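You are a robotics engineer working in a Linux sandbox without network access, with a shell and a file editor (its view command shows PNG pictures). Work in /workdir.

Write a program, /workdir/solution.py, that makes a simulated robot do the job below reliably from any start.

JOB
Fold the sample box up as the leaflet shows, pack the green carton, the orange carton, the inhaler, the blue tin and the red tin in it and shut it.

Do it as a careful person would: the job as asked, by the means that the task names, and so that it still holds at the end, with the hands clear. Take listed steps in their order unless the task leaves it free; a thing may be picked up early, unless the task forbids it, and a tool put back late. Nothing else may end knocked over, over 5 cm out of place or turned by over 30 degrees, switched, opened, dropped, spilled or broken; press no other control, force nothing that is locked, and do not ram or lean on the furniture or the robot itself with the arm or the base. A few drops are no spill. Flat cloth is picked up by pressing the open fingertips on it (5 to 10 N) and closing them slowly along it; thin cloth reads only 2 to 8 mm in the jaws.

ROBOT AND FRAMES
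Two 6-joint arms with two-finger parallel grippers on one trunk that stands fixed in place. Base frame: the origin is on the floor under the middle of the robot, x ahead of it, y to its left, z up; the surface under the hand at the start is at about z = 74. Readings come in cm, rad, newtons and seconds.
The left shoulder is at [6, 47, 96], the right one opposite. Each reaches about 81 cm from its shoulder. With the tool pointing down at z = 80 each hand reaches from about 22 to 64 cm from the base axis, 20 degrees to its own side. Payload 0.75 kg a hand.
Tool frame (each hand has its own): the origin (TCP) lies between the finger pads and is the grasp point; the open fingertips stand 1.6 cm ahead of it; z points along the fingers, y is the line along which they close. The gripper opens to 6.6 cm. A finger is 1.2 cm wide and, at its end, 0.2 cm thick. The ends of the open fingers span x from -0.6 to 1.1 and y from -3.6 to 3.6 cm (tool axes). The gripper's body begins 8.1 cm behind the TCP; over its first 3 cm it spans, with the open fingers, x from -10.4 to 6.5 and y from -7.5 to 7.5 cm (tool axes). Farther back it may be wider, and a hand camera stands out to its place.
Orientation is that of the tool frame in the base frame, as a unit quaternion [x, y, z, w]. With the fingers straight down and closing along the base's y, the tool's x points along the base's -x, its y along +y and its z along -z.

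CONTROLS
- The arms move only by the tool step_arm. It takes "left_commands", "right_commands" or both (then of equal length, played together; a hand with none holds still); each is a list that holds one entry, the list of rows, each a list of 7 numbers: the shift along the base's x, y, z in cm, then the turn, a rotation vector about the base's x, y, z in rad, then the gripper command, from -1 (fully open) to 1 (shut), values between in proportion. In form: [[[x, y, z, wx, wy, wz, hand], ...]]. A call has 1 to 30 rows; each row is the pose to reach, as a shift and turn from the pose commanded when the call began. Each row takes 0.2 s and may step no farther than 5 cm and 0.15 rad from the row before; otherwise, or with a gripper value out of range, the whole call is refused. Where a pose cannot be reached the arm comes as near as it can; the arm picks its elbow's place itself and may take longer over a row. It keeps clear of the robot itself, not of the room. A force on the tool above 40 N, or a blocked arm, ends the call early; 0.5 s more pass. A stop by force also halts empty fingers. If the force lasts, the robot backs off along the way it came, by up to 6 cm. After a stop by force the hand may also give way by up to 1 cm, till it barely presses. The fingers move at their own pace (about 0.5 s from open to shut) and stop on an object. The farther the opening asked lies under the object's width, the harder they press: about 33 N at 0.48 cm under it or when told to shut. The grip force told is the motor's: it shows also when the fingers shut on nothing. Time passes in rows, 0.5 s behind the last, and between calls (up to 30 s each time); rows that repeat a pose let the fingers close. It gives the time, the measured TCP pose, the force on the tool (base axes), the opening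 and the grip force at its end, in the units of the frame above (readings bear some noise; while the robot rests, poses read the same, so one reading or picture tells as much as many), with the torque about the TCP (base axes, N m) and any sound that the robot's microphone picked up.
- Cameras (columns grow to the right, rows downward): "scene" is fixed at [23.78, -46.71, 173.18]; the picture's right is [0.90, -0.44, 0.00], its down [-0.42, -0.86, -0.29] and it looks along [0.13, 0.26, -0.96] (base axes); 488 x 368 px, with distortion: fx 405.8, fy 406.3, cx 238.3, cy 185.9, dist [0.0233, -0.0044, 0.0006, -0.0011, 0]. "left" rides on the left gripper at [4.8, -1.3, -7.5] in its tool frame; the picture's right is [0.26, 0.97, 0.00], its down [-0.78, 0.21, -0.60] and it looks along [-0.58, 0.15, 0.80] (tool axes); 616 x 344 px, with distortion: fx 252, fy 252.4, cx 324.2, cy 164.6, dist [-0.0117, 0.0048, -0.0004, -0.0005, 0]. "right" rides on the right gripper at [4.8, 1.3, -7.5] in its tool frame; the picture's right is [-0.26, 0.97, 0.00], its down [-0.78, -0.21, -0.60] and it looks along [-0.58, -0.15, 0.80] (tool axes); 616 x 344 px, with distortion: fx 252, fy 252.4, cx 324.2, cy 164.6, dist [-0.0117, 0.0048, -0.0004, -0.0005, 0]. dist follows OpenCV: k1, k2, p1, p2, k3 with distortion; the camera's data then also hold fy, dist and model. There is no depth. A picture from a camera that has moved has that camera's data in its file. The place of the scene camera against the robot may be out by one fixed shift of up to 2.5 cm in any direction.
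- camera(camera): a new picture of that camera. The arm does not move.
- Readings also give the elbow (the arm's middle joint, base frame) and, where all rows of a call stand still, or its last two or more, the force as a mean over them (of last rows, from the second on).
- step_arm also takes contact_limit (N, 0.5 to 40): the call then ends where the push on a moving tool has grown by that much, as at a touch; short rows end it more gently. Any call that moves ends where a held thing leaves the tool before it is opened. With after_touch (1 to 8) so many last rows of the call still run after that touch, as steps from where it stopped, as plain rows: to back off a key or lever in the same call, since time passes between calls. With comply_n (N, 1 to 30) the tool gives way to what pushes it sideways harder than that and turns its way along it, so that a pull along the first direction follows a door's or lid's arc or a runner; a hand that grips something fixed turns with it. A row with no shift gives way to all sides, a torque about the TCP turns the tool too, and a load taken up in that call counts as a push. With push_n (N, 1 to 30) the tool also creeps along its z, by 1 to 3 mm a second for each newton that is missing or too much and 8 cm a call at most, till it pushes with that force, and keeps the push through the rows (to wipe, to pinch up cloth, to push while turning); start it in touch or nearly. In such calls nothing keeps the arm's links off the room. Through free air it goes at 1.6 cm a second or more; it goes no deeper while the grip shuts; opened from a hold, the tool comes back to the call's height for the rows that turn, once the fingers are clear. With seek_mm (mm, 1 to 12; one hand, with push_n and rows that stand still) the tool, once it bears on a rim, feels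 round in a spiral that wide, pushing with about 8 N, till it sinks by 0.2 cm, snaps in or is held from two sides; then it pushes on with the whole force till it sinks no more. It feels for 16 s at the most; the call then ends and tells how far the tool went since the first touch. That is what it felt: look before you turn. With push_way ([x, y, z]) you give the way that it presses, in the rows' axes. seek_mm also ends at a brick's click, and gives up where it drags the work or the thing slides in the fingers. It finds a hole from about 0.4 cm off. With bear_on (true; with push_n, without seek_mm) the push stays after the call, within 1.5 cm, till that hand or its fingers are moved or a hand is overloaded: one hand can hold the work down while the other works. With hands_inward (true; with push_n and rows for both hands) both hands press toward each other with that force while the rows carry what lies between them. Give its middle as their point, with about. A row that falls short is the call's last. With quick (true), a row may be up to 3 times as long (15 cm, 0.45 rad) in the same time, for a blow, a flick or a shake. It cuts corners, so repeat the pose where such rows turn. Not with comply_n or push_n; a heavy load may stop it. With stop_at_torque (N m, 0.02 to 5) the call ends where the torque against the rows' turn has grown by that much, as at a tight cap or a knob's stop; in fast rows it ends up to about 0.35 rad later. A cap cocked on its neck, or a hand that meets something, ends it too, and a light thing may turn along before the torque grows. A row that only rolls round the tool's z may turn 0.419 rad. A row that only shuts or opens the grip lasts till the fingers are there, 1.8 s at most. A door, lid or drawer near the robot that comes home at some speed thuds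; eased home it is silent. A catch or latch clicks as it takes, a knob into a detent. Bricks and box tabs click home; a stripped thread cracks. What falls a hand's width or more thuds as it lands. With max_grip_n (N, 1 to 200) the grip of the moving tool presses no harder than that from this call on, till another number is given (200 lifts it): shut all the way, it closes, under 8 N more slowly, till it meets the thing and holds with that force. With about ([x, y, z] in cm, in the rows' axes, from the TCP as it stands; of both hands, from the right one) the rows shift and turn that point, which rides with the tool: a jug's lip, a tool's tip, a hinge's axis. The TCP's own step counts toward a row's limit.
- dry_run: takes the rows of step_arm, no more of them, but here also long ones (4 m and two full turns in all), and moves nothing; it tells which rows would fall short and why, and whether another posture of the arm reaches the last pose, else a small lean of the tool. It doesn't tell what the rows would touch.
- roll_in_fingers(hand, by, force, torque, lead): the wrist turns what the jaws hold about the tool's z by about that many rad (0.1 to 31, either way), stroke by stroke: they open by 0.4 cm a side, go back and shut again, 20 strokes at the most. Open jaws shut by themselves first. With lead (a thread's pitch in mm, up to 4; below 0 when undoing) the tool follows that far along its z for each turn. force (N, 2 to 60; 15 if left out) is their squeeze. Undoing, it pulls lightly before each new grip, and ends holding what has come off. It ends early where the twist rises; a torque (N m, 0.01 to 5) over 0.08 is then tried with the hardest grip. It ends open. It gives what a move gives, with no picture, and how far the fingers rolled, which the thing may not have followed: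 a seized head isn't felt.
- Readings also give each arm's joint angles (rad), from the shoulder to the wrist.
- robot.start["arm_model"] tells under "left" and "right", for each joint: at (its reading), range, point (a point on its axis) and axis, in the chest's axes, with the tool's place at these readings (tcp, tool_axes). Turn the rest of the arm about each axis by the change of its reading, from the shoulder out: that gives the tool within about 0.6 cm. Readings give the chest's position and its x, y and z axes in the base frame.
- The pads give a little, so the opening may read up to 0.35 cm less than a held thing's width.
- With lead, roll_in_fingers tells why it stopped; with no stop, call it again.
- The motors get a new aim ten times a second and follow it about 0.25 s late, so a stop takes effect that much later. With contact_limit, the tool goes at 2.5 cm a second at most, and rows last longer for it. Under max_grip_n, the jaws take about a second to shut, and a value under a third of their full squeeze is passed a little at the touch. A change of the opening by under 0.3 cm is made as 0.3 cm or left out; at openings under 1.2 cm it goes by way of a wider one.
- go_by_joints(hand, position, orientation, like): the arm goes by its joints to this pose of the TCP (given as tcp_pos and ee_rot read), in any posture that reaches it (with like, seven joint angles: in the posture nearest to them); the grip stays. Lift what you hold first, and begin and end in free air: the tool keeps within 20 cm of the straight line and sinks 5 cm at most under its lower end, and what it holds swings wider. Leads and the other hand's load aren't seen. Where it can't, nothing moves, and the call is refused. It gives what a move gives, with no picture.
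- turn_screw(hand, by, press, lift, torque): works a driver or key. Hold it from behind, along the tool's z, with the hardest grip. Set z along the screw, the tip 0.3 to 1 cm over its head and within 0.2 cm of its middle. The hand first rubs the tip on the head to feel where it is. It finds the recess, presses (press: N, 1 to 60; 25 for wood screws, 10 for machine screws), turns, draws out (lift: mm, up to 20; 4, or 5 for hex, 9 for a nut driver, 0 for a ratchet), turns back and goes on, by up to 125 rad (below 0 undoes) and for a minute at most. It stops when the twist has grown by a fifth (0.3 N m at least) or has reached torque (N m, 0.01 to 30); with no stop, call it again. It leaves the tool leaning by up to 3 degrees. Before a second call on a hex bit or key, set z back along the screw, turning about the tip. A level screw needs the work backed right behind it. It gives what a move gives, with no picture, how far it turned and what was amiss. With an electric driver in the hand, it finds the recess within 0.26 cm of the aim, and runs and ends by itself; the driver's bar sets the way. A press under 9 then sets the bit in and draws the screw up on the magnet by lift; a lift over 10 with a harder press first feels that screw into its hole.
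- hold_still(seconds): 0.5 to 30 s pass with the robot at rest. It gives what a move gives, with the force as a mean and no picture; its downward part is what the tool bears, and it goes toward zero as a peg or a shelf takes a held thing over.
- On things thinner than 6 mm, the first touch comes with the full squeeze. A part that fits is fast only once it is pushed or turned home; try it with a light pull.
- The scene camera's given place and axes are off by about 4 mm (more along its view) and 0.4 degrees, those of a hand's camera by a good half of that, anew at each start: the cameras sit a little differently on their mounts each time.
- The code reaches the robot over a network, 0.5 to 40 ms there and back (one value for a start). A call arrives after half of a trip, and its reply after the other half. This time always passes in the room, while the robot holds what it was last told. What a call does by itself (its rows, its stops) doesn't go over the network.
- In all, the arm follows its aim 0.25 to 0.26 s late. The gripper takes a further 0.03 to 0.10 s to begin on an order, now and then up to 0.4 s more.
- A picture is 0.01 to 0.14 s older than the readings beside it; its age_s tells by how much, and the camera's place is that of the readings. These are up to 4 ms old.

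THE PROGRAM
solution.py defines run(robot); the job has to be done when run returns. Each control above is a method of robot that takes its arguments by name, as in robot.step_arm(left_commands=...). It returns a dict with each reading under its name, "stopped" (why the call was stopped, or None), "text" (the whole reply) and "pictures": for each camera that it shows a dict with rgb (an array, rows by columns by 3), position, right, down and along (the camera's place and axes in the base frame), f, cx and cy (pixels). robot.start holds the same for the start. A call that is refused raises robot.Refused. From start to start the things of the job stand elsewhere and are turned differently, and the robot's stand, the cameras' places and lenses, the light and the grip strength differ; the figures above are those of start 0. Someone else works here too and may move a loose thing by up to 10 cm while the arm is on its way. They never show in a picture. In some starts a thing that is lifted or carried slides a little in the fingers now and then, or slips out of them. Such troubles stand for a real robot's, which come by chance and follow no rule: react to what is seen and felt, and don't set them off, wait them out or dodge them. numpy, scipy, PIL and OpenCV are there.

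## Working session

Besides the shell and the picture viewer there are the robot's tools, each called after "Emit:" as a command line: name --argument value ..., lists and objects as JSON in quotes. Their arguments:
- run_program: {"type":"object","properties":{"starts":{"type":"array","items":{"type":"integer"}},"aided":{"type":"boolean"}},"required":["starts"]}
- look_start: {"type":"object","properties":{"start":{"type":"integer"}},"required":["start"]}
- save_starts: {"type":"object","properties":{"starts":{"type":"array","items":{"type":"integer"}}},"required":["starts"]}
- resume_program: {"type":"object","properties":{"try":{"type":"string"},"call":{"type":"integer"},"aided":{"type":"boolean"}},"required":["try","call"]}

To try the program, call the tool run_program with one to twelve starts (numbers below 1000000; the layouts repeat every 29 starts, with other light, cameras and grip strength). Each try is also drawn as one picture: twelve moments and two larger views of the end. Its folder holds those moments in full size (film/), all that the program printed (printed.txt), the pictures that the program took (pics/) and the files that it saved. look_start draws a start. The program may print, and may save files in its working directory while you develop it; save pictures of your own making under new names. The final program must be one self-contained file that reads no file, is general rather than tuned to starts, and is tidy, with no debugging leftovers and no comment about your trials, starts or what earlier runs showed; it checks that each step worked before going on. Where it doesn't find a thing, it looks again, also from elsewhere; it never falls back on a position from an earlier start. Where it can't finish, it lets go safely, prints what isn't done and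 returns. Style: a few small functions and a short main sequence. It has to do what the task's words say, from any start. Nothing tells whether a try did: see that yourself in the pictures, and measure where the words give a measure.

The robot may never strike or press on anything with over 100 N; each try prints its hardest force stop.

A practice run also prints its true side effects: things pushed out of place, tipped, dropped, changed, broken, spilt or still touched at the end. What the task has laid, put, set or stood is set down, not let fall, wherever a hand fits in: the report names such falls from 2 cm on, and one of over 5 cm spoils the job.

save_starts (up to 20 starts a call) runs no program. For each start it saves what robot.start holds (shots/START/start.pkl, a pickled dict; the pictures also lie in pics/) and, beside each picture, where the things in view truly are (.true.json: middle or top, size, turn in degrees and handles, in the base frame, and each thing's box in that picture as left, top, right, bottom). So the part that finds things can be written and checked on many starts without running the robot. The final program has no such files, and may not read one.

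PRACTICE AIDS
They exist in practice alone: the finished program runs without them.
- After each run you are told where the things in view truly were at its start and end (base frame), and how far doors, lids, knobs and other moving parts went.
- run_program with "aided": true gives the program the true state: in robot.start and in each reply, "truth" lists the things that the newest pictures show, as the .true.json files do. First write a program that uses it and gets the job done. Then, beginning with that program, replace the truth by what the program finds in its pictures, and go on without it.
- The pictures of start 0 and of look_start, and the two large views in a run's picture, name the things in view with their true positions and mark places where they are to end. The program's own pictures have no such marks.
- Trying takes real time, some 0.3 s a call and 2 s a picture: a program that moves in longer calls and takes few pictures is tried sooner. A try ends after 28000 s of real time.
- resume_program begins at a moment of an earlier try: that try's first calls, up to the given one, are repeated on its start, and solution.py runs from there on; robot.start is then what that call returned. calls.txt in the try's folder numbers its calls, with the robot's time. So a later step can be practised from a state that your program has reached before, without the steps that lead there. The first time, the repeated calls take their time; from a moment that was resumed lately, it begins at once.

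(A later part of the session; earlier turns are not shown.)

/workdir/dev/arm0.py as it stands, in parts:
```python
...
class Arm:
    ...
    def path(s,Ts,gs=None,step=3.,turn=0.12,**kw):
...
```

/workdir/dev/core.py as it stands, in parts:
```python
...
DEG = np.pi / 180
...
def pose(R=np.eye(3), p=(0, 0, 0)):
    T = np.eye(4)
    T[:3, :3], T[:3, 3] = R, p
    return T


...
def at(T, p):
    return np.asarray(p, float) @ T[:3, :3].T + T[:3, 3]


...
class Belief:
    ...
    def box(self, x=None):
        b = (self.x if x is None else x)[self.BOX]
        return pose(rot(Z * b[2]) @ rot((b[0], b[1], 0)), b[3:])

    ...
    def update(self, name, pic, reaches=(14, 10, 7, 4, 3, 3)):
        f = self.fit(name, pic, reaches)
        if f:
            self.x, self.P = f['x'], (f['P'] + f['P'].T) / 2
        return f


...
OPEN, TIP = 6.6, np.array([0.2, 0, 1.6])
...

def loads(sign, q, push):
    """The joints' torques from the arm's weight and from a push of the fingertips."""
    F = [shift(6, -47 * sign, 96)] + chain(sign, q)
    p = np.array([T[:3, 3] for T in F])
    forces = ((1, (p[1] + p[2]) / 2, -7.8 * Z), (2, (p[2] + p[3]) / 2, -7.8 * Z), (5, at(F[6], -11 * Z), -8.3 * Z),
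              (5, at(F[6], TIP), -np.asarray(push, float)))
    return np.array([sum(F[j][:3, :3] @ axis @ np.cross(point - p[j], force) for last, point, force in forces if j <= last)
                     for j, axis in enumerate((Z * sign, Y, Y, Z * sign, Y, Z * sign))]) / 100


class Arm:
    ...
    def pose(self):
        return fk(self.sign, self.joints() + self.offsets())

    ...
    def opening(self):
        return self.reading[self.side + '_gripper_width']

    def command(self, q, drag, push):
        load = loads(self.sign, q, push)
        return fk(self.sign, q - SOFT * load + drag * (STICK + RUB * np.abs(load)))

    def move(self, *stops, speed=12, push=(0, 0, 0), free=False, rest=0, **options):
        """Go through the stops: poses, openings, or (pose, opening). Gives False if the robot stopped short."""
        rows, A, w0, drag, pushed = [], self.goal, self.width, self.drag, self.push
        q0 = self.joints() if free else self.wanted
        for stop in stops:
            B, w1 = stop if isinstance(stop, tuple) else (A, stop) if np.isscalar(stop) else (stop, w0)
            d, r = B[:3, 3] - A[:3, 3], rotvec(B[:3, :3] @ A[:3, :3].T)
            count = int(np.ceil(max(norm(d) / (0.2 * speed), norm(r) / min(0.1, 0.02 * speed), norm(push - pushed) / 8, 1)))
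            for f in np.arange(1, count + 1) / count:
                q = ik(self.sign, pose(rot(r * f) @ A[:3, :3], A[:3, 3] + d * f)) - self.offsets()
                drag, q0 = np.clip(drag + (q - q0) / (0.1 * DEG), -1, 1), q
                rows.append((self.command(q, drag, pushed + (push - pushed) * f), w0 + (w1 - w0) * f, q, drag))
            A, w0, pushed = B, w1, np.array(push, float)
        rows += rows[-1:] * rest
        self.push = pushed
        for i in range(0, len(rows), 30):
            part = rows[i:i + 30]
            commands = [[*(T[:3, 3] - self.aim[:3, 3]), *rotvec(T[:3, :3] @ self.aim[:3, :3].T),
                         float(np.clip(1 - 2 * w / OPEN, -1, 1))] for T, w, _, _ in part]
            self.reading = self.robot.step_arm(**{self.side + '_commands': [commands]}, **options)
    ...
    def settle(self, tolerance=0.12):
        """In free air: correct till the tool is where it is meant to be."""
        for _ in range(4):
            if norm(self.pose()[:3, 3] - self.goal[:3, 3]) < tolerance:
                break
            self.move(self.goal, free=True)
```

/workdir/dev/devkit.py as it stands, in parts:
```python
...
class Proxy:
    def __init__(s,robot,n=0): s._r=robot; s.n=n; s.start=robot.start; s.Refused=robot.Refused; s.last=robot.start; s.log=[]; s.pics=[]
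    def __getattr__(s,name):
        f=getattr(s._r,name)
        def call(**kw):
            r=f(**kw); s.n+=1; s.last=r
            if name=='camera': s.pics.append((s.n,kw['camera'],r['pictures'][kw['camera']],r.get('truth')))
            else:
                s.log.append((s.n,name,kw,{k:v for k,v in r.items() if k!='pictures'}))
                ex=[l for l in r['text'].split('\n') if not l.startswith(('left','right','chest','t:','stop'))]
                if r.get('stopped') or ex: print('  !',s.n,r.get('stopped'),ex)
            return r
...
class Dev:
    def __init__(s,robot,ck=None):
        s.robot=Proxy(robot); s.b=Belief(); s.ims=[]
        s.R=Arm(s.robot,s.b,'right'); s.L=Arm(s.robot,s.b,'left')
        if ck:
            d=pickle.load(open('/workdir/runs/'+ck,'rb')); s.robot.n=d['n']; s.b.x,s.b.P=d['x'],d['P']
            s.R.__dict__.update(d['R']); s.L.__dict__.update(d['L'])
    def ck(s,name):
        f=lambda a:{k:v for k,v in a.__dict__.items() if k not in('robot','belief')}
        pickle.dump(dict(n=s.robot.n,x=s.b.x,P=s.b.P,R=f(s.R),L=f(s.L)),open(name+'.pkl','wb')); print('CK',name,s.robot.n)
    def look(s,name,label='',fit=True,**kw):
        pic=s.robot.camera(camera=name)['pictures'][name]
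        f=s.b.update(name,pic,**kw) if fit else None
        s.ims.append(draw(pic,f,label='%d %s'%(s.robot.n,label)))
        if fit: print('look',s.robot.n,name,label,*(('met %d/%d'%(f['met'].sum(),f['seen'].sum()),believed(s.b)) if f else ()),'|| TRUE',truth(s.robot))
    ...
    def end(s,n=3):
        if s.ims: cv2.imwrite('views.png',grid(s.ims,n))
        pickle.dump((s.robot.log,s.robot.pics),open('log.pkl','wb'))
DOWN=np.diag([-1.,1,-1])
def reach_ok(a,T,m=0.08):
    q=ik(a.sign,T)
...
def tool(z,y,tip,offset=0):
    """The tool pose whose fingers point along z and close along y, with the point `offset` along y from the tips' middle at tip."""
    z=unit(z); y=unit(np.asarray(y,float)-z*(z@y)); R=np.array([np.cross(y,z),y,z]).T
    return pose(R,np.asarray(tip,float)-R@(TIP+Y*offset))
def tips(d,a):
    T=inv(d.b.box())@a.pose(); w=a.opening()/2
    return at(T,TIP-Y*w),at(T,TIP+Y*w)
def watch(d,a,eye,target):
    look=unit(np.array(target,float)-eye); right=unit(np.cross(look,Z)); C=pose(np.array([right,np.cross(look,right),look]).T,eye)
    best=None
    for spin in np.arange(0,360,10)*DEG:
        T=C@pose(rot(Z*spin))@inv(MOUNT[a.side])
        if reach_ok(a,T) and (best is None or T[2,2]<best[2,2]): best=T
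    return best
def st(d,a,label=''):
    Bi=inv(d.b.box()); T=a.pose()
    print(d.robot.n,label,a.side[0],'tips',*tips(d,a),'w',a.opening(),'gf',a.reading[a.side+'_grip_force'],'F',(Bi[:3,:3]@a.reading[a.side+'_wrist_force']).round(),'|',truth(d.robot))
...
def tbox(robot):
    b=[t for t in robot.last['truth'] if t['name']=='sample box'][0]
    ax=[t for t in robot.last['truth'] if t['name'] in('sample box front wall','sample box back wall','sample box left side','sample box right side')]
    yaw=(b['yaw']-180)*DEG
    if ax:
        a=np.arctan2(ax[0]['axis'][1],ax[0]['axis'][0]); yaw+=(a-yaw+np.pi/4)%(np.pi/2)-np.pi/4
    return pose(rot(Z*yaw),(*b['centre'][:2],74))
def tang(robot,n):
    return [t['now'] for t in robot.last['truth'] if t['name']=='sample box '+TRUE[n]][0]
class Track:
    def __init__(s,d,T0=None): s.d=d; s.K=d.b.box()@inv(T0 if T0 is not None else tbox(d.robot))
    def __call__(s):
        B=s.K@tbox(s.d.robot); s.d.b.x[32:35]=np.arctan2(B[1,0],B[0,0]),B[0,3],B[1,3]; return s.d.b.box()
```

View /workdir/runs/024_start5/views.png

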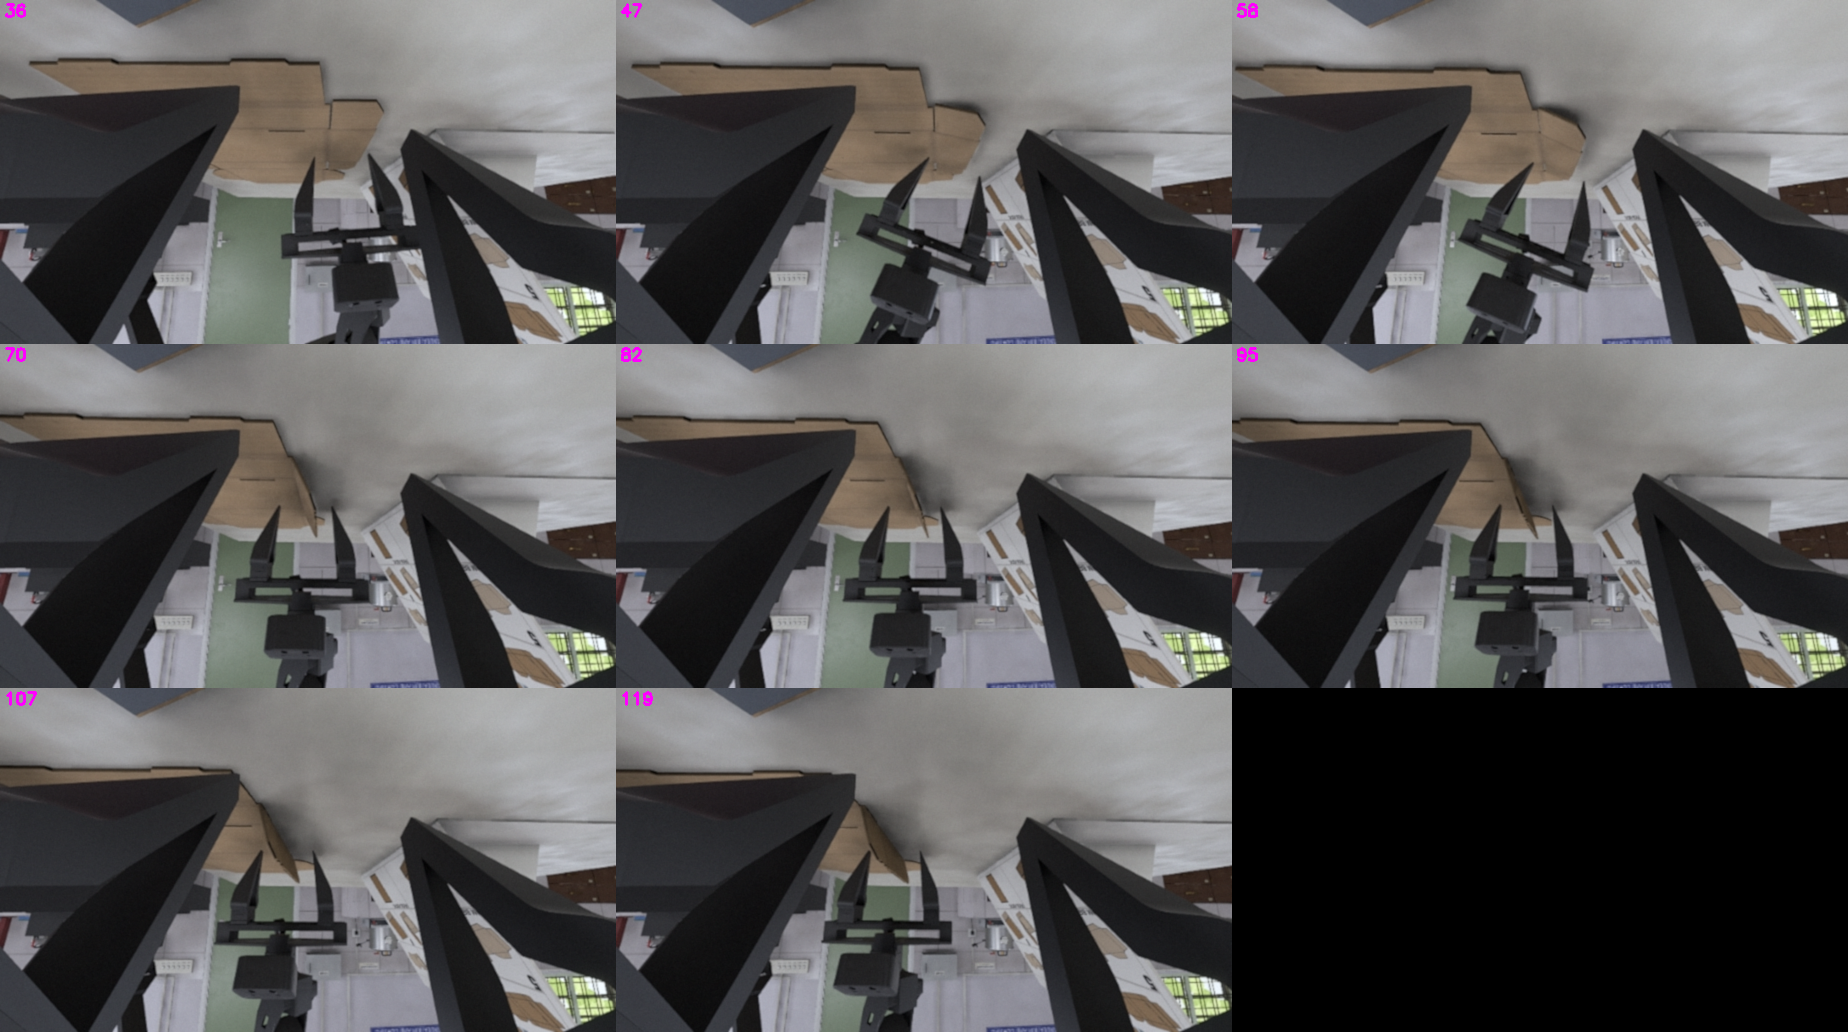

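```bash
cd /workdir; python3 - <<'EOF'
import re
s=open('dev/devkit.py').read()
s=s.replace("""            r=f(**kw); s.n+=1; s.last=r
""","""            s.before(); r=f(**kw); s.n+=1; s.last=r
""")
s=s.replace("s.log=[]; s.pics=[]\n","s.log=[]; s.pics=[]; s.before=lambda:None\n")
s=s.replace("""        if ck:
            d=pickle.load(open('/workdir/runs/'+ck,'rb')); s.robot.n=d['n']; s.b.x,s.b.P=d['x'],d['P']
            s.R.__dict__.update(d['R']); s.L.__dict__.update(d['L'])
""","""        s.snaps={}; s.robot.before=s.snap; s.K=None
        if ck:
            d=pickle.load(open('/workdir/runs/'+(ck if ck.endswith('pkl') else ck+'/snaps.pkl'),'rb'))
            if 'n' not in d:
                s.snaps=d; d=min(d.values(),key=lambda v:abs(v['t']-robot.start['t'])); print('resumed at',d['n'])
                s.snaps={k:v for k,v in s.snaps.items() if k<=d['n']}
            s.robot.n=d['n']; s.b.x,s.b.P=d['x'].copy(),d['P'].copy(); s.K=d.get('K')
            s.R.__dict__.update(d['R']); s.L.__dict__.update(d['L'])
    def snap(s):
        f=lambda a:{k:({q:w for q,w in v.items() if q not in('pictures','truth','text','arm_model')} if k=='reading' else v) for k,v in a.__dict__.items() if k not in('robot','belief')}
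        s.snaps[s.robot.n]=dict(n=s.robot.n,t=s.robot.last['t'],x=s.b.x.copy(),P=s.b.P.astype(np.float64).copy(),R=f(s.R),L=f(s.L),K=s.K)
""")
s=s.replace("""        pickle.dump((s.robot.log,s.robot.pics),open('log.pkl','wb'))
""","""        pickle.dump((s.robot.log,s.robot.pics),open('log.pkl','wb'))
        s.snap(); pickle.dump(s.snaps,open('snaps.pkl','wb'))
""")
s=s.replace("""    def __init__(s,d,T0=None): s.d=d; s.K=d.b.box()@inv(T0 if T0 is not None else tbox(d.robot))
""","""    def __init__(s,d):
        if d.K is None: d.K=d.b.box()@inv(tbox(d.robot))
        s.d=d; s.K=d.K
""")
open('dev/devkit.py','w').write(s)
s=open('dev/core.py').read()
open('dev/core.py','w').write(s)
EOF
cat > solution.py <<'EOF'
import sys; sys.path.insert(0,'/workdir/dev')
from devkit import *
def run(robot):
    d=Dev(robot,'019_start5/cal.pkl'); R,L=d.R,d.L; tr=Track(d); B=tr()
    L.move(watch(d,L,at(B,(9,31,9)),at(B,(9,0,2))),free=True)
    def S(phi,w,z=0.3,u=8.0):
        y=np.array([np.cos(phi*DEG),0,np.sin(phi*DEG)])
        return B@tool((y[2],0,-y[0]),-y,(u,0,z),w/2)
    R.move(S(-4,6.6,8),free=True); R.move(S(-4,6.6,1.5),free=True); d.look('left',fit=False)
    for k in range(3):
        B=tr(); th=tang(d.robot,'far side'); P=-(28 if k==0 else 22)*Z
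        R.move(S(-4,6.6,1.5),free=True); R.move(S(-4,6.6,0.3),speed=4); R.move(S(-4,6.6,0.3),push=P)
        w=1.15+4.87*np.cos(th*DEG)
        R.move((S(-3,w),w),push=P); 
        R.move(0,max_grip_n=15,rest=2,push=P); tr(); st(d,R,'shut'); 
        u=tips(d,R)[1][0]; B=tr()
        for phi in (20,38):
            R.move(S(phi,R.opening()-0.1,u=u),speed=8,push=P); tr(); st(d,R,str(phi))
        w=R.opening()
        if w>2:
            R.move((S(38,6.6,0.6,u=u),6.6),max_grip_n=200); R.move(S(20,6.6,1.5,u=u-1.5))
        else:
            R.move(S(5,w,u=u),speed=8,push=P*0.5); tr(); st(d,R,'back')
            R.move((S(0,4,1.5,u=u-2),4),max_grip_n=200); R.move((S(0,6.6,1.5,u=u-3.3),6.6))
        tr(); st(d,R,'open')
    ui=4.6
    def four(o):
        v=np.array(o)-(ui,0.3); w=norm(v); return S(np.arctan2(v[1],v[0])/DEG,w,u=ui),w
    def on(th,r): return (9.15+r*np.cos(th*DEG)+0.15*np.sin(th*DEG),0.15+r*np.sin(th*DEG)-0.15*np.cos(th*DEG))
    for top in (145,160,175):
        B=tr(); P=-25*Z
        R.move((S(20,6.6,1.2,u=ui+0.5),6.6),free=True); R.move(S(20,6.6,0.3,u=ui),speed=4); R.move(S(20,6.6,0.3,u=ui),push=P); tr(); st(d,R,'down')
        way=[four(on(t,2.8)) for t in range(90,top+1,5)]
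        for i in range(0,len(way),3):
            R.move(*way[i:i+3],push=P,speed=6); tr(); st(d,R,str(90+5*min(i+2,len(way)-1)))
        d.look('left',fit=False)
        R.move(*way[::-2],push=P*0.7); R.move((S(20,6.6,0.3,u=ui),6.6),push=P*0.5); R.move(S(20,6.6,1.2,u=ui+1)); tr(); st(d,R,'open')
    d.end()
EOF
```

```text
(no output)
```

Emit:
resume_program --try "019_start5" --call 32 --aided true

```text
start 5: the program crashed; ended at 56 s after 4 calls; force stops 0; side effects: none; picture: runs/025_start5/film.png
truly, at the start (base frame, cm): sample box middle [37.1, -15.0, 74.1], turned -174.0 degrees; green carton middle [53.1, 24.6, 75.8], turned -61.0 degrees; sample box inside top [37.1, -15.2, 74.3], turned -174.0 degrees; orange carton middle [47.3, 21.4, 75.8], turned -61.0 degrees; inhaler middle [41.5, 17.7, 75.8], turned -61.0 degrees; blue tin middle [33.6, 18.1, 75.8], turned -61.0 degrees; red tin middle [37.1, 11.6, 75.8], turned -61.0 degrees; sample box front wall middle [36.0, -5.5, 74.1], turned to -0.0 degrees (shut 90.0, open 0.0); sample box wall top middle [35.7, -2.7, 74.1], turned to -0.0 degrees (shut 90.0, open 0.0); sample box inner wall middle [35.4, 0.0, 74.1], turned to 0.0 degrees (shut 90.0, open 0.0); sample box right front ear middle [24.5, -6.6, 74.1], turned to -0.0 degrees (shut 90.0, open 0.0); sample box right side middle [25.5, -16.3, 74.1], turned to 0.0 degrees (shut 90.0, open 0.0); sample box left front ear middle [47.5, -4.1, 74.1], turned to -0.0 degrees (shut 90.0, open 0.0); sample box left side middle [48.6, -13.8, 74.1], turned to 0.0 degrees (shut 90.0, open 0.0); sample box back wall middle [38.2, -24.6, 74.1], turned to -0.0 degrees (shut 90.0, open 0.0); sample box right back ear middle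 [26.6, -25.8, 74.1], turned to 0.0 degrees (shut 90.0, open 0.0)
truly, at the end (base frame, cm): sample box middle [37.1, -15.0, 74.1], turned -174.0 degrees; green carton middle [53.1, 24.6, 75.8], turned -61.0 degrees; sample box inside top [37.1, -15.2, 74.3], turned -174.0 degrees; orange carton middle [47.3, 21.4, 75.8], turned -61.0 degrees; inhaler middle [41.5, 17.7, 75.8], turned -61.0 degrees; blue tin middle [33.6, 18.1, 75.8], turned -61.0 degrees; red tin middle [37.1, 11.6, 75.8], turned -61.0 degrees; sample box left side middle [48.6, -13.8, 74.1], turned to 0.0 degrees (shut 90.0, open 0.0); sample box left front ear middle [47.5, -4.1, 74.1], turned to -0.0 degrees (shut 90.0, open 0.0); sample box left back ear middle [49.7, -23.3, 74.1], turned to 0.0 degrees (shut 90.0, open 0.0); sample board middle [43.6, 19.4, 74.4], turned -61.0 degrees; sample box inner wall middle [35.4, 0.0, 74.1], turned to 0.0 degrees (shut 90.0, open 0.0); sample box front wall middle [36.0, -5.5, 74.1], turned to -0.0 degrees (shut 90.0, open 0.0); sample box wall top middle [35.7, -2.7, 74.1], turned to -0.0 degrees (shut 90.0, open 0.0); sample box back wall middle [38.2, -24.6, 74.1], turned to -0.0 degrees (shut 90.0, open 0.0); sample box left lid wing middle [49.7, -32.8, 74.1], turned to 0.0 degrees (shut 90.0, open 0.0)
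truly, parts that move: sample box front wall turns from 90 (shut) to 0 (open) degrees: -0 at the start, -0 to -0 on the way, -0 at the end; sample box wall top turns from 90 (shut) to 0 (open) degrees: -0 at the start, -0 to -0 on the way, -0 at the end; sample box inner wall turns from 90 (shut) to 0 (open) degrees: 0 at the start, 0 to 0 on the way, 0 at the end; sample box right front ear turns from 90 (shut) to 0 (open) degrees: -0 at the start, -0 to -0 on the way, -0 at the end; sample box right side turns from 90 (shut) to 0 (open) degrees: 0 at the start, 0 to 0 on the way, 0 at the end; sample box left front ear turns from 90 (shut) to 0 (open) degrees: -0 at the start, -0 to -0 on the way, -0 at the end; sample box left side turns from 90 (shut) to 0 (open) degrees: 0 at the start, 0 to 0 on the way, 0 at the end; sample box back wall turns from 90 (shut) to 0 (open) degrees: -0 at the start, -0 to -0 on the way, -0 at the end
Traceback (most recent call last):
  File "solution.py", line 12, in run
    R.move(S(-4,6.6,1.5),free=True); R.move(S(-4,6.6,0.3),speed=4); R.move(S(-4,6.6,0.3),push=P)
    ~~~~~~^^^^^^^^^^^^^^^^^^^^^^^^^
  File "/workdir/dev/core.py", line 405, in move
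    self.reading = self.robot.step_arm(**{self.side + '_commands': [commands]}, **options)
                   ~~~~~~~~~~~~~~~~~~~^^^^^^^^^^^^^^^^^^^^^^^^^^^^^^^^^^^^^^^^^^^^^^^^^^^^
  File "/workdir/dev/devkit.py", line 13, in call
    s.before(); r=f(**kw); s.n+=1; s.last=r
    ~~~~~~~~^^
  File "/workdir/dev/devkit.py", line 55, in snap
    s.snaps[s.robot.n]=dict(n=s.robot.n,t=s.robot.last['t'],x=s.b.x.copy(),P=s.b.P.astype(np.float64).copy(),R=f(s.R),L=f(s.L),K=s.K)
                                          ~~~~~~~~~~~~^^^^^
KeyError: 't'
```

```bash
cd /workdir; sed -i "s/t=s.robot.last\['t'\]/t=s.robot.last.get('t',-99)/" dev/devkit.py
```

```text
(no output)
```

Emit:
resume_program --try "019_start5" --call 32 --aided true

```text
start 5: the program ran to its end; ended at 151 s after 70 calls; force stops 0; side effects: none; picture: runs/026_start5/film.png
truly, at the start (base frame, cm): sample box middle [37.1, -15.0, 74.1], turned -174.0 degrees; green carton middle [53.1, 24.6, 75.8], turned -61.0 degrees; sample box inside top [37.1, -15.2, 74.3], turned -174.0 degrees; orange carton middle [47.3, 21.4, 75.8], turned -61.0 degrees; inhaler middle [41.5, 17.7, 75.8], turned -61.0 degrees; blue tin middle [33.6, 18.1, 75.8], turned -61.0 degrees; red tin middle [37.1, 11.6, 75.8], turned -61.0 degrees; sample box front wall middle [36.0, -5.5, 74.1], turned to -0.0 degrees (shut 90.0, open 0.0); sample box wall top middle [35.7, -2.7, 74.1], turned to -0.0 degrees (shut 90.0, open 0.0); sample box inner wall middle [35.4, 0.0, 74.1], turned to 0.0 degrees (shut 90.0, open 0.0); sample box right front ear middle [24.5, -6.6, 74.1], turned to -0.0 degrees (shut 90.0, open 0.0); sample box right side middle [25.5, -16.3, 74.1], turned to 0.0 degrees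 (shut 90.0, open 0.0); sample box left front ear middle [47.5, -4.1, 74.1], turned to -0.0 degrees (shut 90.0, open 0.0); sample box left side middle [48.6, -13.8, 74.1], turned to 0.0 degrees (shut 90.0, open 0.0); sample box back wall middle [38.2, -24.6, 74.1], turned to -0.0 degrees (shut 90.0, open 0.0); sample box right back ear middle [26.6, -25.8, 74.1], turned to 0.0 degrees (shut 90.0, open 0.0)
truly, at the end (base frame, cm): sample box middle [28.8, -17.2, 74.1], turned -176.0 degrees; green carton middle [53.1, 24.6, 75.8], turned -61.0 degrees; sample box inside top [28.9, -17.4, 74.3], turned -176.0 degrees; orange carton middle [47.3, 21.4, 75.8], turned -61.0 degrees; inhaler middle [41.5, 17.7, 75.8], turned -61.0 degrees; blue tin middle [33.6, 18.1, 75.8], turned -61.0 degrees; red tin middle [37.1, 11.6, 75.8], turned -61.0 degrees; sample box left side middle [40.4, -16.4, 74.2], turned to 0.5 degrees (shut 90.0, open 0.0); sample box left front ear middle [39.7, -6.7, 74.2], turned to 1.0 degrees (shut 90.0, open 0.0); sample box left back ear middle [41.1, -25.9, 74.2], turned to 1.1 degrees (shut 90.0, open 0.0); sample box front wall middle [28.1, -7.6, 74.2], turned to 0.1 degrees (shut 90.0, open 0.0); sample board middle [43.6, 19.4, 74.4], turned -61.0 degrees; sample box back wall middle [29.5, -26.8, 74.2], turned to 0.0 degrees (shut 90.0, open 0.0); sample box wall top middle [27.9, -4.9, 74.2], turned to -0.0 degrees (shut 90.0, open 0.0); sample box inner wall middle [27.7, -2.1, 74.2], turned to -0.0 degrees (shut 90.0, open 0.0); sample box left lid wing middle [40.8, -35.5, 74.2], turned to 0.3 degrees (shut 90.0, open 0.0)
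truly, parts that move: sample box front wall turns from 90 (shut) to 0 (open) degrees: -0 at the start, -0 to 0.3 on the way, 0.1 at the end; sample box wall top turns from 90 (shut) to 0 (open) degrees: -0 at the start, -0 to -0 on the way, -0 at the end; sample box inner wall turns from 90 (shut) to 0 (open) degrees: 0 at the start, 0 to 0 on the way, -0 at the end; sample box right front ear turns from 90 (shut) to 0 (open) degrees: -0 at the start, -0 to -0 on the way, -0 at the end; sample box right side turns from 90 (shut) to 0 (open) degrees: 0 at the start, 0 to 0.1 on the way, 0.1 at the end; sample box left front ear turns from 90 (shut) to 0 (open) degrees: -0 at the start, -0 to 1.3 on the way, 1 at the end; sample box left side turns from 90 (shut) to 0 (open) degrees: 0 at the start, -0.1 to 1.6 on the way, 0.5 at the end; sample box back wall turns from 90 (shut) to 0 (open) degrees: -0 at the start, -0 to 0.1 on the way, 0 at the end
 -0.01  0.46] w 3.69 gf 0.1 F [ 4.  2. 21.] | box [29.0, -17.0, 74.1] 4 tilt 0 | FFE=1.1 FBE=1.2
73 145 r tips [ 6.84 -0.13  1.83] [ 4.69 -0.12  0.38] w 2.6 gf 0.1 F [-2. -2. 15.] | box [29.1, -17.0, 74.1] 4 tilt 0 | FFE=1.1 FBE=1.2
77 open r tips [11.67  0.11  3.46] [5.5  0.09 1.2 ] w 6.57 gf 0.0 F [ 1.  0. -6.] | box [28.9, -17.1, 74.1] 4 tilt 0 | FS=0.4 FFE=1.0 FBE=1.2
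80 down r tips [10.7  -0.04  2.51] [ 4.71 -0.1   0.33] w 6.38 gf 0.1 F [ 1.  0. 20.] | box [28.9, -17.1, 74.1] 4 tilt 0 | FS=0.4 FFE=1.0 FBE=1.2
81 100 r tips [ 8.73 -0.12  2.97] [ 4.68 -0.08  0.44] w 4.77 gf 0.2 F [ 3.  1. 17.] | box [29.0, -17.1, 74.1] 4 tilt 0 | FS=0.4 FFE=1.0 FBE=1.2
82 115 r tips [ 7.97 -0.09  2.72] [ 4.66 -0.08  0.42] w 4.03 gf 0.1 F [ 1.  1. 22.] | box [29.0, -17.1, 74.1] 4 tilt 0 | FS=0.4 FFE=1.0 FBE=1.2
83 130 r tips [ 7.55 -0.04  2.46] [ 4.74 -0.05  0.41] w 3.48 gf 0.1 F [ 1. -0. 24.] | box [29.0, -17.1, 74.1] 4 tilt 0 | FS=0.4 FFE=1.0 FBE=1.2
84 145 r tips [ 7.16 -0.03  2.07] [ 4.76 -0.04  0.45] w 2.89 gf 0.1 F [-0. -4. 15.] | box [29.0, -17.1, 74.1] 4 tilt 0 | FS=0.4 FFE=1.0 FBE=1.2
85 160 r tips [6.56 0.03 1.28] [4.74 0.03 0.4 ] w 2.02 gf 0.0 F [ 1. -3. 10.] | box [29.1, -17.1, 74.1] 4 tilt 0 | FS=0.4 FFE=1.0 FBE=1.2
89 open r tips [11.83  0.27  3.55] [5.65 0.21 1.29] w 6.58 gf 0.0 F [ 1. -0. -7.] | box [28.9, -17.1, 74.1] 4 tilt 0 | FS=0.4 FFE=1.0 FBE=1.1
92 down r tips [10.76  0.02  2.62] [4.73 0.04 0.41] w 6.42 gf 0.1 F [ 1.  0. 21.] | box [28.9, -17.1, 74.1] 4 tilt 0 | FS=0.4 FFE=1.0 FBE=1.1
93 100 r tips [ 8.75 -0.02  2.98] [4.69 0.04 0.46] w 4.78 gf 0.1 F [ 6.  4. 15.] | box [29.0, -17.1, 74.1] 4 tilt 0 | FS=0.4 FFE=1.0 FBE=1.1
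94 115 r tips [8.22 0.13 2.91] [4.72 0.16 0.48] w 4.26 gf 0.0 F [ 4.  3. 18.] | box [29.0, -17.2, 74.1] 4 tilt 0 | FS=0.4 FFE=1.0 FBE=1.1
95 130 r tips [7.34 0.07 2.42] [4.68 0.09 0.47] w 3.3 gf 0.0 F [ 3.  2. 20.] | box [29.1, -17.2, 74.1] 4 tilt 0 | FS=0.4 FFE=1.0 FBE=1.1
96 145 r tips [6.93 0.09 2.  ] [4.6  0.1  0.42] w 2.81 gf 0.1 F [ 1. -1. 12.] | box [29.1, -17.2, 74.1] 4 tilt 0 | FS=0.4 FFE=1.0 FBE=1.1
97 160 r tips [6.72 0.05 1.42] [4.62 0.06 0.4 ] w 2.34 gf 0.0 F [ 2. -0.  9.] | box [29.1, -17.2, 74.1] 4 tilt 0 | FS=0.4 FFE=1.0 FBE=1.1
98 175 r tips [6.58 0.01 0.6 ] [4.66 0.01 0.33] w 1.94 gf 0.1 F [-0. -2. 17.] | box [29.1, -17.2, 74.1] 4 tilt 0 | FS=0.4 FFE=1.0 FBE=1.1
102 open r tips [11.86  0.    3.45] [ 5.65 -0.02  1.21] w 6.6 gf 0.0 F [ 1.  1. -6.] | box [28.8, -17.2, 74.1] 4 tilt 0 | FS=0.5 FFE=1.0 FBE=1.1 FW=0.3
```

```bash
cd /workdir; cut -c1-170 runs/026_start5/printed.txt | head -14
```

```text
41 shut r tips [14.15  0.04  0.13] [10.05 -0.02  0.31] w 4.1 gf 14.1 F [ 8.  4. 13.] | box [36.3, -15.2, 74.1] 5 tilt 0 | front=0.3 FS=1.6
42 20 r tips [11.06  0.01  0.6 ] [10.19 -0.01  0.3 ] w 0.92 gf 0.1 F [-1.  1.  7.] | box [36.7, -15.2, 74.1] 4 tilt 0 | FFE=0.5
43 38 r tips [10.19 -0.06  0.41] [10.19 -0.06  0.41] w 0.0 gf 21.6 F [7. 4. 8.] | box [36.5, -15.4, 74.1] 4 tilt 0 | FFE=0.5
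44 back r tips [10.12 -0.04  0.29] [10.12 -0.04  0.29] w 0.0 gf 21.4 F [-8. -6.  9.] | box [36.4, -15.5, 74.1] 4 tilt 0 | FFE=0.5
46 open r tips [14.5   0.32  1.45] [7.9  0.31 1.45] w 6.6 gf 0.0 F [ 7.  4. -0.] | box [35.1, -15.7, 74.1] 5 tilt 0 | FFE=0.5
51 shut r tips [14.21 -0.16  0.15] [10.81 -0.19  0.32] w 3.41 gf 13.5 F [6. 3. 9.] | box [33.8, -15.8, 74.1] 4 tilt 0 | FS=0.9 FFE=0.5
52 20 r tips [11.18 -0.06  0.32] [11.18 -0.06  0.32] w 0.0 gf 21.3 F [-0.  3.  7.] | box [34.2, -15.7, 74.1] 3 tilt 0 | FFE=1.0
53 38 r tips [11.12 -0.05  0.4 ] [11.12 -0.05  0.4 ] w 0.0 gf 20.9 F [ 8.  4. 14.] | box [33.8, -15.9, 74.1] 3 tilt 0 | FFE=1.0
54 back r tips [11.05 -0.06  0.27] [11.05 -0.06  0.27] w 0.0 gf 21.1 F [-6. -6.  8.] | box [33.6, -16.0, 74.1] 4 tilt 0 | FFE=1.0 FBE=0.3
56 open r tips [15.24  0.22  1.36] [8.64 0.29 1.4 ] w 6.6 gf 0.1 F [-4. -4. -1.] | box [32.5, -16.3, 74.2] 5 tilt 0 | FFE=0.9 FBE=0.3
61 shut r tips [14.2  -0.09  0.34] [14.2  -0.09  0.34] w 0.0 gf 21.3 F [ 6.  3. 10.] | box [29.7, -16.7, 74.1] 4 tilt 0 | FFE=1.3 FBE=1.4
62 20 r tips [14.15 -0.07  0.28] [14.15 -0.07  0.28] w 0.0 gf 21.3 F [8. 6. 7.] | box [29.7, -16.7, 74.1] 4 tilt 0 | FFE=1.3 FBE=1.4
63 38 r tips [14.25  0.03  0.45] [14.25  0.03  0.45] w 0.0 gf 20.8 F [ 5.  3. 14.] | box [29.7, -16.7, 74.1] 4 tilt 0 | FFE=1.3 FBE=1.4
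64 back r tips [14.11 -0.01  0.34] [14.11 -0.01  0.34] w 0.0 gf 21.3 F [-4. -3.  6.] | box [29.7, -16.7, 74.2] 4 tilt 0 | FFE=1.3 FBE=1.4
```

```bash
cd /workdir; python3 - <<'EOF'
s=open('dev/core.py').read()
s=s.replace('''def loads(sign, q, push):
    """The joints' torques from the arm's weight and from a push of the fingertips."""''','''def loads(sign, q, push, finger=0):
    """The joints' torques from the arm's weight and from a push of the fingertips, `finger` along y from their middle."""''')
s=s.replace("(5, at(F[6], TIP), -np.asarray(push, float)))","(5, at(F[6], TIP + finger * Y), -np.asarray(push, float)))")
s=s.replace("""    def command(self, q, drag, push):
        load = loads(self.sign, q, push)""","""    def command(self, q, drag, push, finger=0):
        load = loads(self.sign, q, push, finger)""")
s=s.replace("push=(0, 0, 0), free=False, rest=0, **options):","push=(0, 0, 0), finger=0, free=False, rest=0, **options):")
s=s.replace("rows.append((self.command(q, drag, pushed + (push - pushed) * f), w0 + (w1 - w0) * f, q, drag))","rows.append((self.command(q, drag, pushed + (push - pushed) * f, finger), w0 + (w1 - w0) * f, q, drag))")
open('dev/core.py','w').write(s)
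EOF
cat > solution.py <<'EOF'
import sys; sys.path.insert(0,'/workdir/dev')
from devkit import *
def run(robot):
    d=Dev(robot,'026_start5'); R,L=d.R,d.L; tr=Track(d); B=tr()
    def S(phi,w,z=0.3,u=7.7):
        y=np.array([np.cos(phi*DEG),0,np.sin(phi*DEG)])
        return B@tool((y[2],0,-y[0]),-y,(u,0,z),w/2)
    d.look('left',fit=False)
    def mom(): print('     M',(inv(B)[:3,:3]@R.reading['right_moment']).round(2),'phi %.1f'%(np.arcsin(-R.pose()[2,1])/DEG))
    R.move(S(-2,6.6,1.5),free=True); R.settle(); R.move(S(-2,6.6,0.3),speed=4); tr(); st(d,R,'touch'); mom()
    for p in (15,25,32,38):
        R.move(S(-2,6.6,0.3),push=-p*Z,finger=3.3); tr(); st(d,R,'push%d'%p); mom()
    P=-36*Z
    for g in (6,9,12,15):
        R.move(0,max_grip_n=g,rest=2,push=P,finger=3.3); tr(); st(d,R,'shut%d'%g); mom()
        if R.opening()<5.6: break
    u=tips(d,R)[1][0]; B=tr(); w=R.opening()
    for phi in (5,10,20,30,38):
        R.move((S(phi,w,u=u),0),speed=8,push=P*0.8,finger=3.3); tr(); st(d,R,str(phi)); mom()
    d.look('left',fit=False)
    d.end()
EOF
grep -n "" runs/026_start5/calls.txt | sed -n 30,38p | cut -c1-150
```

```text
30:30 42.1 s camera
31:31 46.4 s step_arm
32:32 46.4 s camera
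33:33 50.8 s step_arm
34:34 54.7 s step_arm
35:35 55.8 s step_arm
36:36 55.8 s camera
37:37 56.5 s step_arm
38:38 57.5 s step_arm
```

Emit:
resume_program --try "026_start5" --call 35 --aided true

```text
start 5: the program ran to its end; ended at 72 s after 18 calls; force stops 0; side effects: ws box is still touched; picture: runs/027_start5/film.png
truly, at the start (base frame, cm): sample box middle [37.1, -15.0, 74.1], turned -174.0 degrees; green carton middle [53.1, 24.6, 75.8], turned -61.0 degrees; sample box inside top [37.1, -15.2, 74.3], turned -174.0 degrees; orange carton middle [47.3, 21.4, 75.8], turned -61.0 degrees; inhaler middle [41.5, 17.7, 75.8], turned -61.0 degrees; blue tin middle [33.6, 18.1, 75.8], turned -61.0 degrees; red tin middle [37.1, 11.6, 75.8], turned -61.0 degrees; sample box front wall middle [36.0, -5.5, 74.1], turned to -0.0 degrees (shut 90.0, open 0.0); sample box wall top middle [35.7, -2.7, 74.1], turned to -0.0 degrees (shut 90.0, open 0.0); sample box inner wall middle [35.4, 0.0, 74.1], turned to 0.0 degrees (shut 90.0, open 0.0); sample box right front ear middle [24.5, -6.6, 74.1], turned to -0.0 degrees (shut 90.0, open 0.0); sample box right side middle [25.5, -16.3, 74.1], turned to 0.0 degrees (shut 90.0, open 0.0); sample box left front ear middle [47.5, -4.1, 74.1], turned to -0.0 degrees (shut 90.0, open 0.0); sample box left side middle [48.6, -13.8, 74.1], turned to 0.0 degrees (shut 90.0, open 0.0); sample box back wall middle [38.2, -24.6, 74.1], turned to -0.0 degrees (shut 90.0, open 0.0); sample box right back ear middle [26.6, -25.8, 74.1], turned to 0.0 degrees (shut 90.0, open 0.0)
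truly, at the end (base frame, cm): sample box middle [38.0, -15.5, 74.1], turned -175.0 degrees; green carton middle [53.1, 24.6, 75.8], turned -61.0 degrees; sample box inside top [38.0, -15.6, 74.3], turned -175.0 degrees; orange carton middle [47.3, 21.4, 75.8], turned -61.0 degrees; inhaler middle [41.5, 17.7, 75.8], turned -61.0 degrees; blue tin middle [33.6, 18.1, 75.8], turned -61.0 degrees; red tin middle [37.1, 11.6, 75.8], turned -61.0 degrees; sample box left side middle [49.6, -14.4, 74.2], turned to 0.2 degrees (shut 90.0, open 0.0); sample box left front ear middle [48.7, -4.7, 74.2], turned to 0.2 degrees (shut 90.0, open 0.0); sample box left back ear middle [50.4, -24.0, 74.2], turned to 0.5 degrees (shut 90.0, open 0.0); sample box front wall middle [37.1, -5.9, 74.2], turned to 0.0 degrees (shut 90.0, open 0.0); sample box back wall middle [38.9, -25.0, 74.1], turned to 0.0 degrees (shut 90.0, open 0.0); sample box inner wall middle [36.7, -0.4, 74.2], turned to 0.0 degrees (shut 90.0, open 0.0); sample board middle [43.6, 19.4, 74.4], turned -61.0 degrees; sample box wall top middle [36.9, -3.1, 74.2], turned to 0.0 degrees (shut 90.0, open 0.0); sample box right side middle [26.4, -16.5, 74.2], turned to 0.1 degrees (shut 90.0, open 0.0)
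truly, parts that move: sample box front wall turns from 90 (shut) to 0 (open) degrees: -0 at the start, -0 to 0.1 on the way, 0 at the end; sample box wall top turns from 90 (shut) to 0 (open) degrees: -0 at the start, -0 to -0 on the way, 0 at the end; sample box inner wall turns from 90 (shut) to 0 (open) degrees: 0 at the start, 0 to 0 on the way, 0 at the end; sample box right front ear turns from 90 (shut) to 0 (open) degrees: -0 at the start, -0 to -0 on the way, -0 at the end; sample box right side turns from 90 (shut) to 0 (open) degrees: 0 at the start, 0 to 0.1 on the way, 0.1 at the end; sample box left front ear turns from 90 (shut) to 0 (open) degrees: -0 at the start, -0 to 0.2 on the way, 0.2 at the end; sample box left side turns from 90 (shut) to 0 (open) degrees: 0 at the start, -0.2 to 1.6 on the way, 0.2 at the end; sample box back wall turns from 90 (shut) to 0 (open) degrees: -0 at the start, -0 to 0.1 on the way, 0 at the end
resumed at 35
39 touch r tips [14.15  0.03  0.29] [7.58 0.02 0.54] w 6.57 gf 0.0 F [-10.  -6.   8.] | box [37.1, -15.0, 74.2] 6 tilt 0 | 
     M [ 0.02 -0.15 -0.05] phi -2.2
40 push15 r tips [14.19  0.    0.2 ] [7.69 0.   0.4 ] w 6.51 gf 0.0 F [ 1. -0. 14.] | box [37.2, -14.9, 74.2] 6 tilt 0 | 
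     M [-0.13 -0.17 -0.09] phi -1.7
41 push25 r tips [14.18  0.05  0.21] [7.65 0.04 0.39] w 6.53 gf 0.0 F [-10.  -6.  21.] | box [37.2, -14.9, 74.2] 6 tilt 0 | 
     M [ 0.01 -0.7  -0.1 ] phi -1.6
42 push32 r tips [14.29  0.09  0.07] [7.7  0.07 0.25] w 6.6 gf 0.1 F [-1. -0. 27.] | box [37.2, -15.0, 74.1] 6 tilt 0 | FS=1.6 FBE=0.5
     M [-0.09  0.6   0.02] phi -1.5
43 push38 r tips [14.27  0.08  0.13] [7.68 0.06 0.31] w 6.6 gf 0.1 F [ 4.  1. 35.] | box [37.2, -15.0, 74.1] 6 tilt 0 | FS=1.6 FBE=0.5
     M [-0.23  1.23  0.05] phi -1.5
44 shut6 r tips [14.2   0.06  0.13] [7.67 0.04 0.31] w 6.53 gf 5.6 F [-2. -1. 32.] | box [37.2, -15.0, 74.1] 6 tilt 0 | FS=1.6 FBE=0.5
     M [0.01 0.71 0.05] phi -1.6
45 shut9 r tips [14.22  0.07  0.07] [7.7  0.05 0.26] w 6.53 gf 8.0 F [-5. -3. 32.] | box [37.2, -15.0, 74.1] 6 tilt 0 | FS=1.5 FBE=0.5
     M [-0.02  0.72  0.03] phi -1.6
46 shut12 r tips [14.21  0.07  0.07] [7.71 0.05 0.26] w 6.51 gf 11.0 F [-5. -2. 31.] | box [37.2, -15.0, 74.1] 6 tilt 0 | FS=1.5 FBE=0.5
     M [0.06 0.68 0.05] phi -1.6
47 shut15 r tips [14.21  0.07  0.07] [7.71 0.05 0.26] w 6.5 gf 16.4 F [-5. -2. 31.] | box [37.2, -15.0, 74.1] 6 tilt 0 | FS=1.5 FBE=0.5
     M [0.05 0.66 0.02] phi -1.6
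48 5 r tips [12.22  0.08  0.64] [8.68 0.05 0.34] w 3.55 gf 0.3 F [-7. -2. 11.] | box [37.2, -15.0, 74.1] 6 tilt 0 | FBE=0.5
     M [ 0.2  -0.   -0.02] phi 4.9
49 10 r tips [9.37 0.08 0.41] [8.57 0.07 0.28] w 0.81 gf 1.0 F [-6. -1.  9.] | box [38.2, -14.8, 74.1] 6 tilt 0 | FBE=0.5
     M [ 0.05 -0.12  0.03] phi 9.2
50 20 r tips [ 8.68 -0.05  0.31] [ 8.68 -0.05  0.31] w 0.0 gf 0.0 F [7. 7. 4.] | box [38.4, -14.8, 74.1] 6 tilt 0 | FBE=0.5
     M [-0.07  0.11 -0.09] phi 18.4
51 30 r tips [ 8.59 -0.02  0.37] [ 8.59 -0.02  0.37] w 0.0 gf 0.1 F [7. 7. 1.] | box [38.2, -15.2, 74.1] 5 tilt 0 | FBE=0.5
     M [-0.15  0.03 -0.14] phi 28.0
52 38 r tips [ 8.52 -0.    0.46] [ 8.51 -0.    0.45] w 0.01 gf 0.0 F [ 6.  5. -3.] | box [38.0, -15.5, 74.1] 5 tilt 0 | FBE=0.5
     M [ 0.02 -0.02 -0.06] phi 35.6
```

```bash
cd /workdir; cat > solution.py <<'EOF'
import sys; sys.path.insert(0,'/workdir/dev')
from devkit import *
def run(robot):
    d=Dev(robot,'027_start5'); R,L=d.R,d.L; tr=Track(d); B=d.b.box()
    def S(phi,w,z=0.3,u=7.7):
        y=np.array([np.cos(phi*DEG),0,np.sin(phi*DEG)])
        return B@tool((y[2],0,-y[0]),-y,(u,0,z),w/2)
    d.look('left',fit=False)
    def mom(): return 'My %.2f'%(inv(B)[:3,:3]@R.reading['right_moment'])[1]+' phi %.1f'%(np.arcsin(-R.pose()[2,1])/DEG)
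    P=-36*Z
    u=tips(d,R)[1][0]; w=R.opening()
    for phi in (-1,0,1,2,3,4,5,7,9,12,16,20,25,30,38):
        R.move((S(phi,w,u=u),0),speed=8,push=P,finger=3.3); tr(); st(d,R,str(phi)+' '+mom())
        w=R.opening()
        if w<3: break
    d.look('left',fit=False)
    d.end()
EOF
```

```text
(no output)
```

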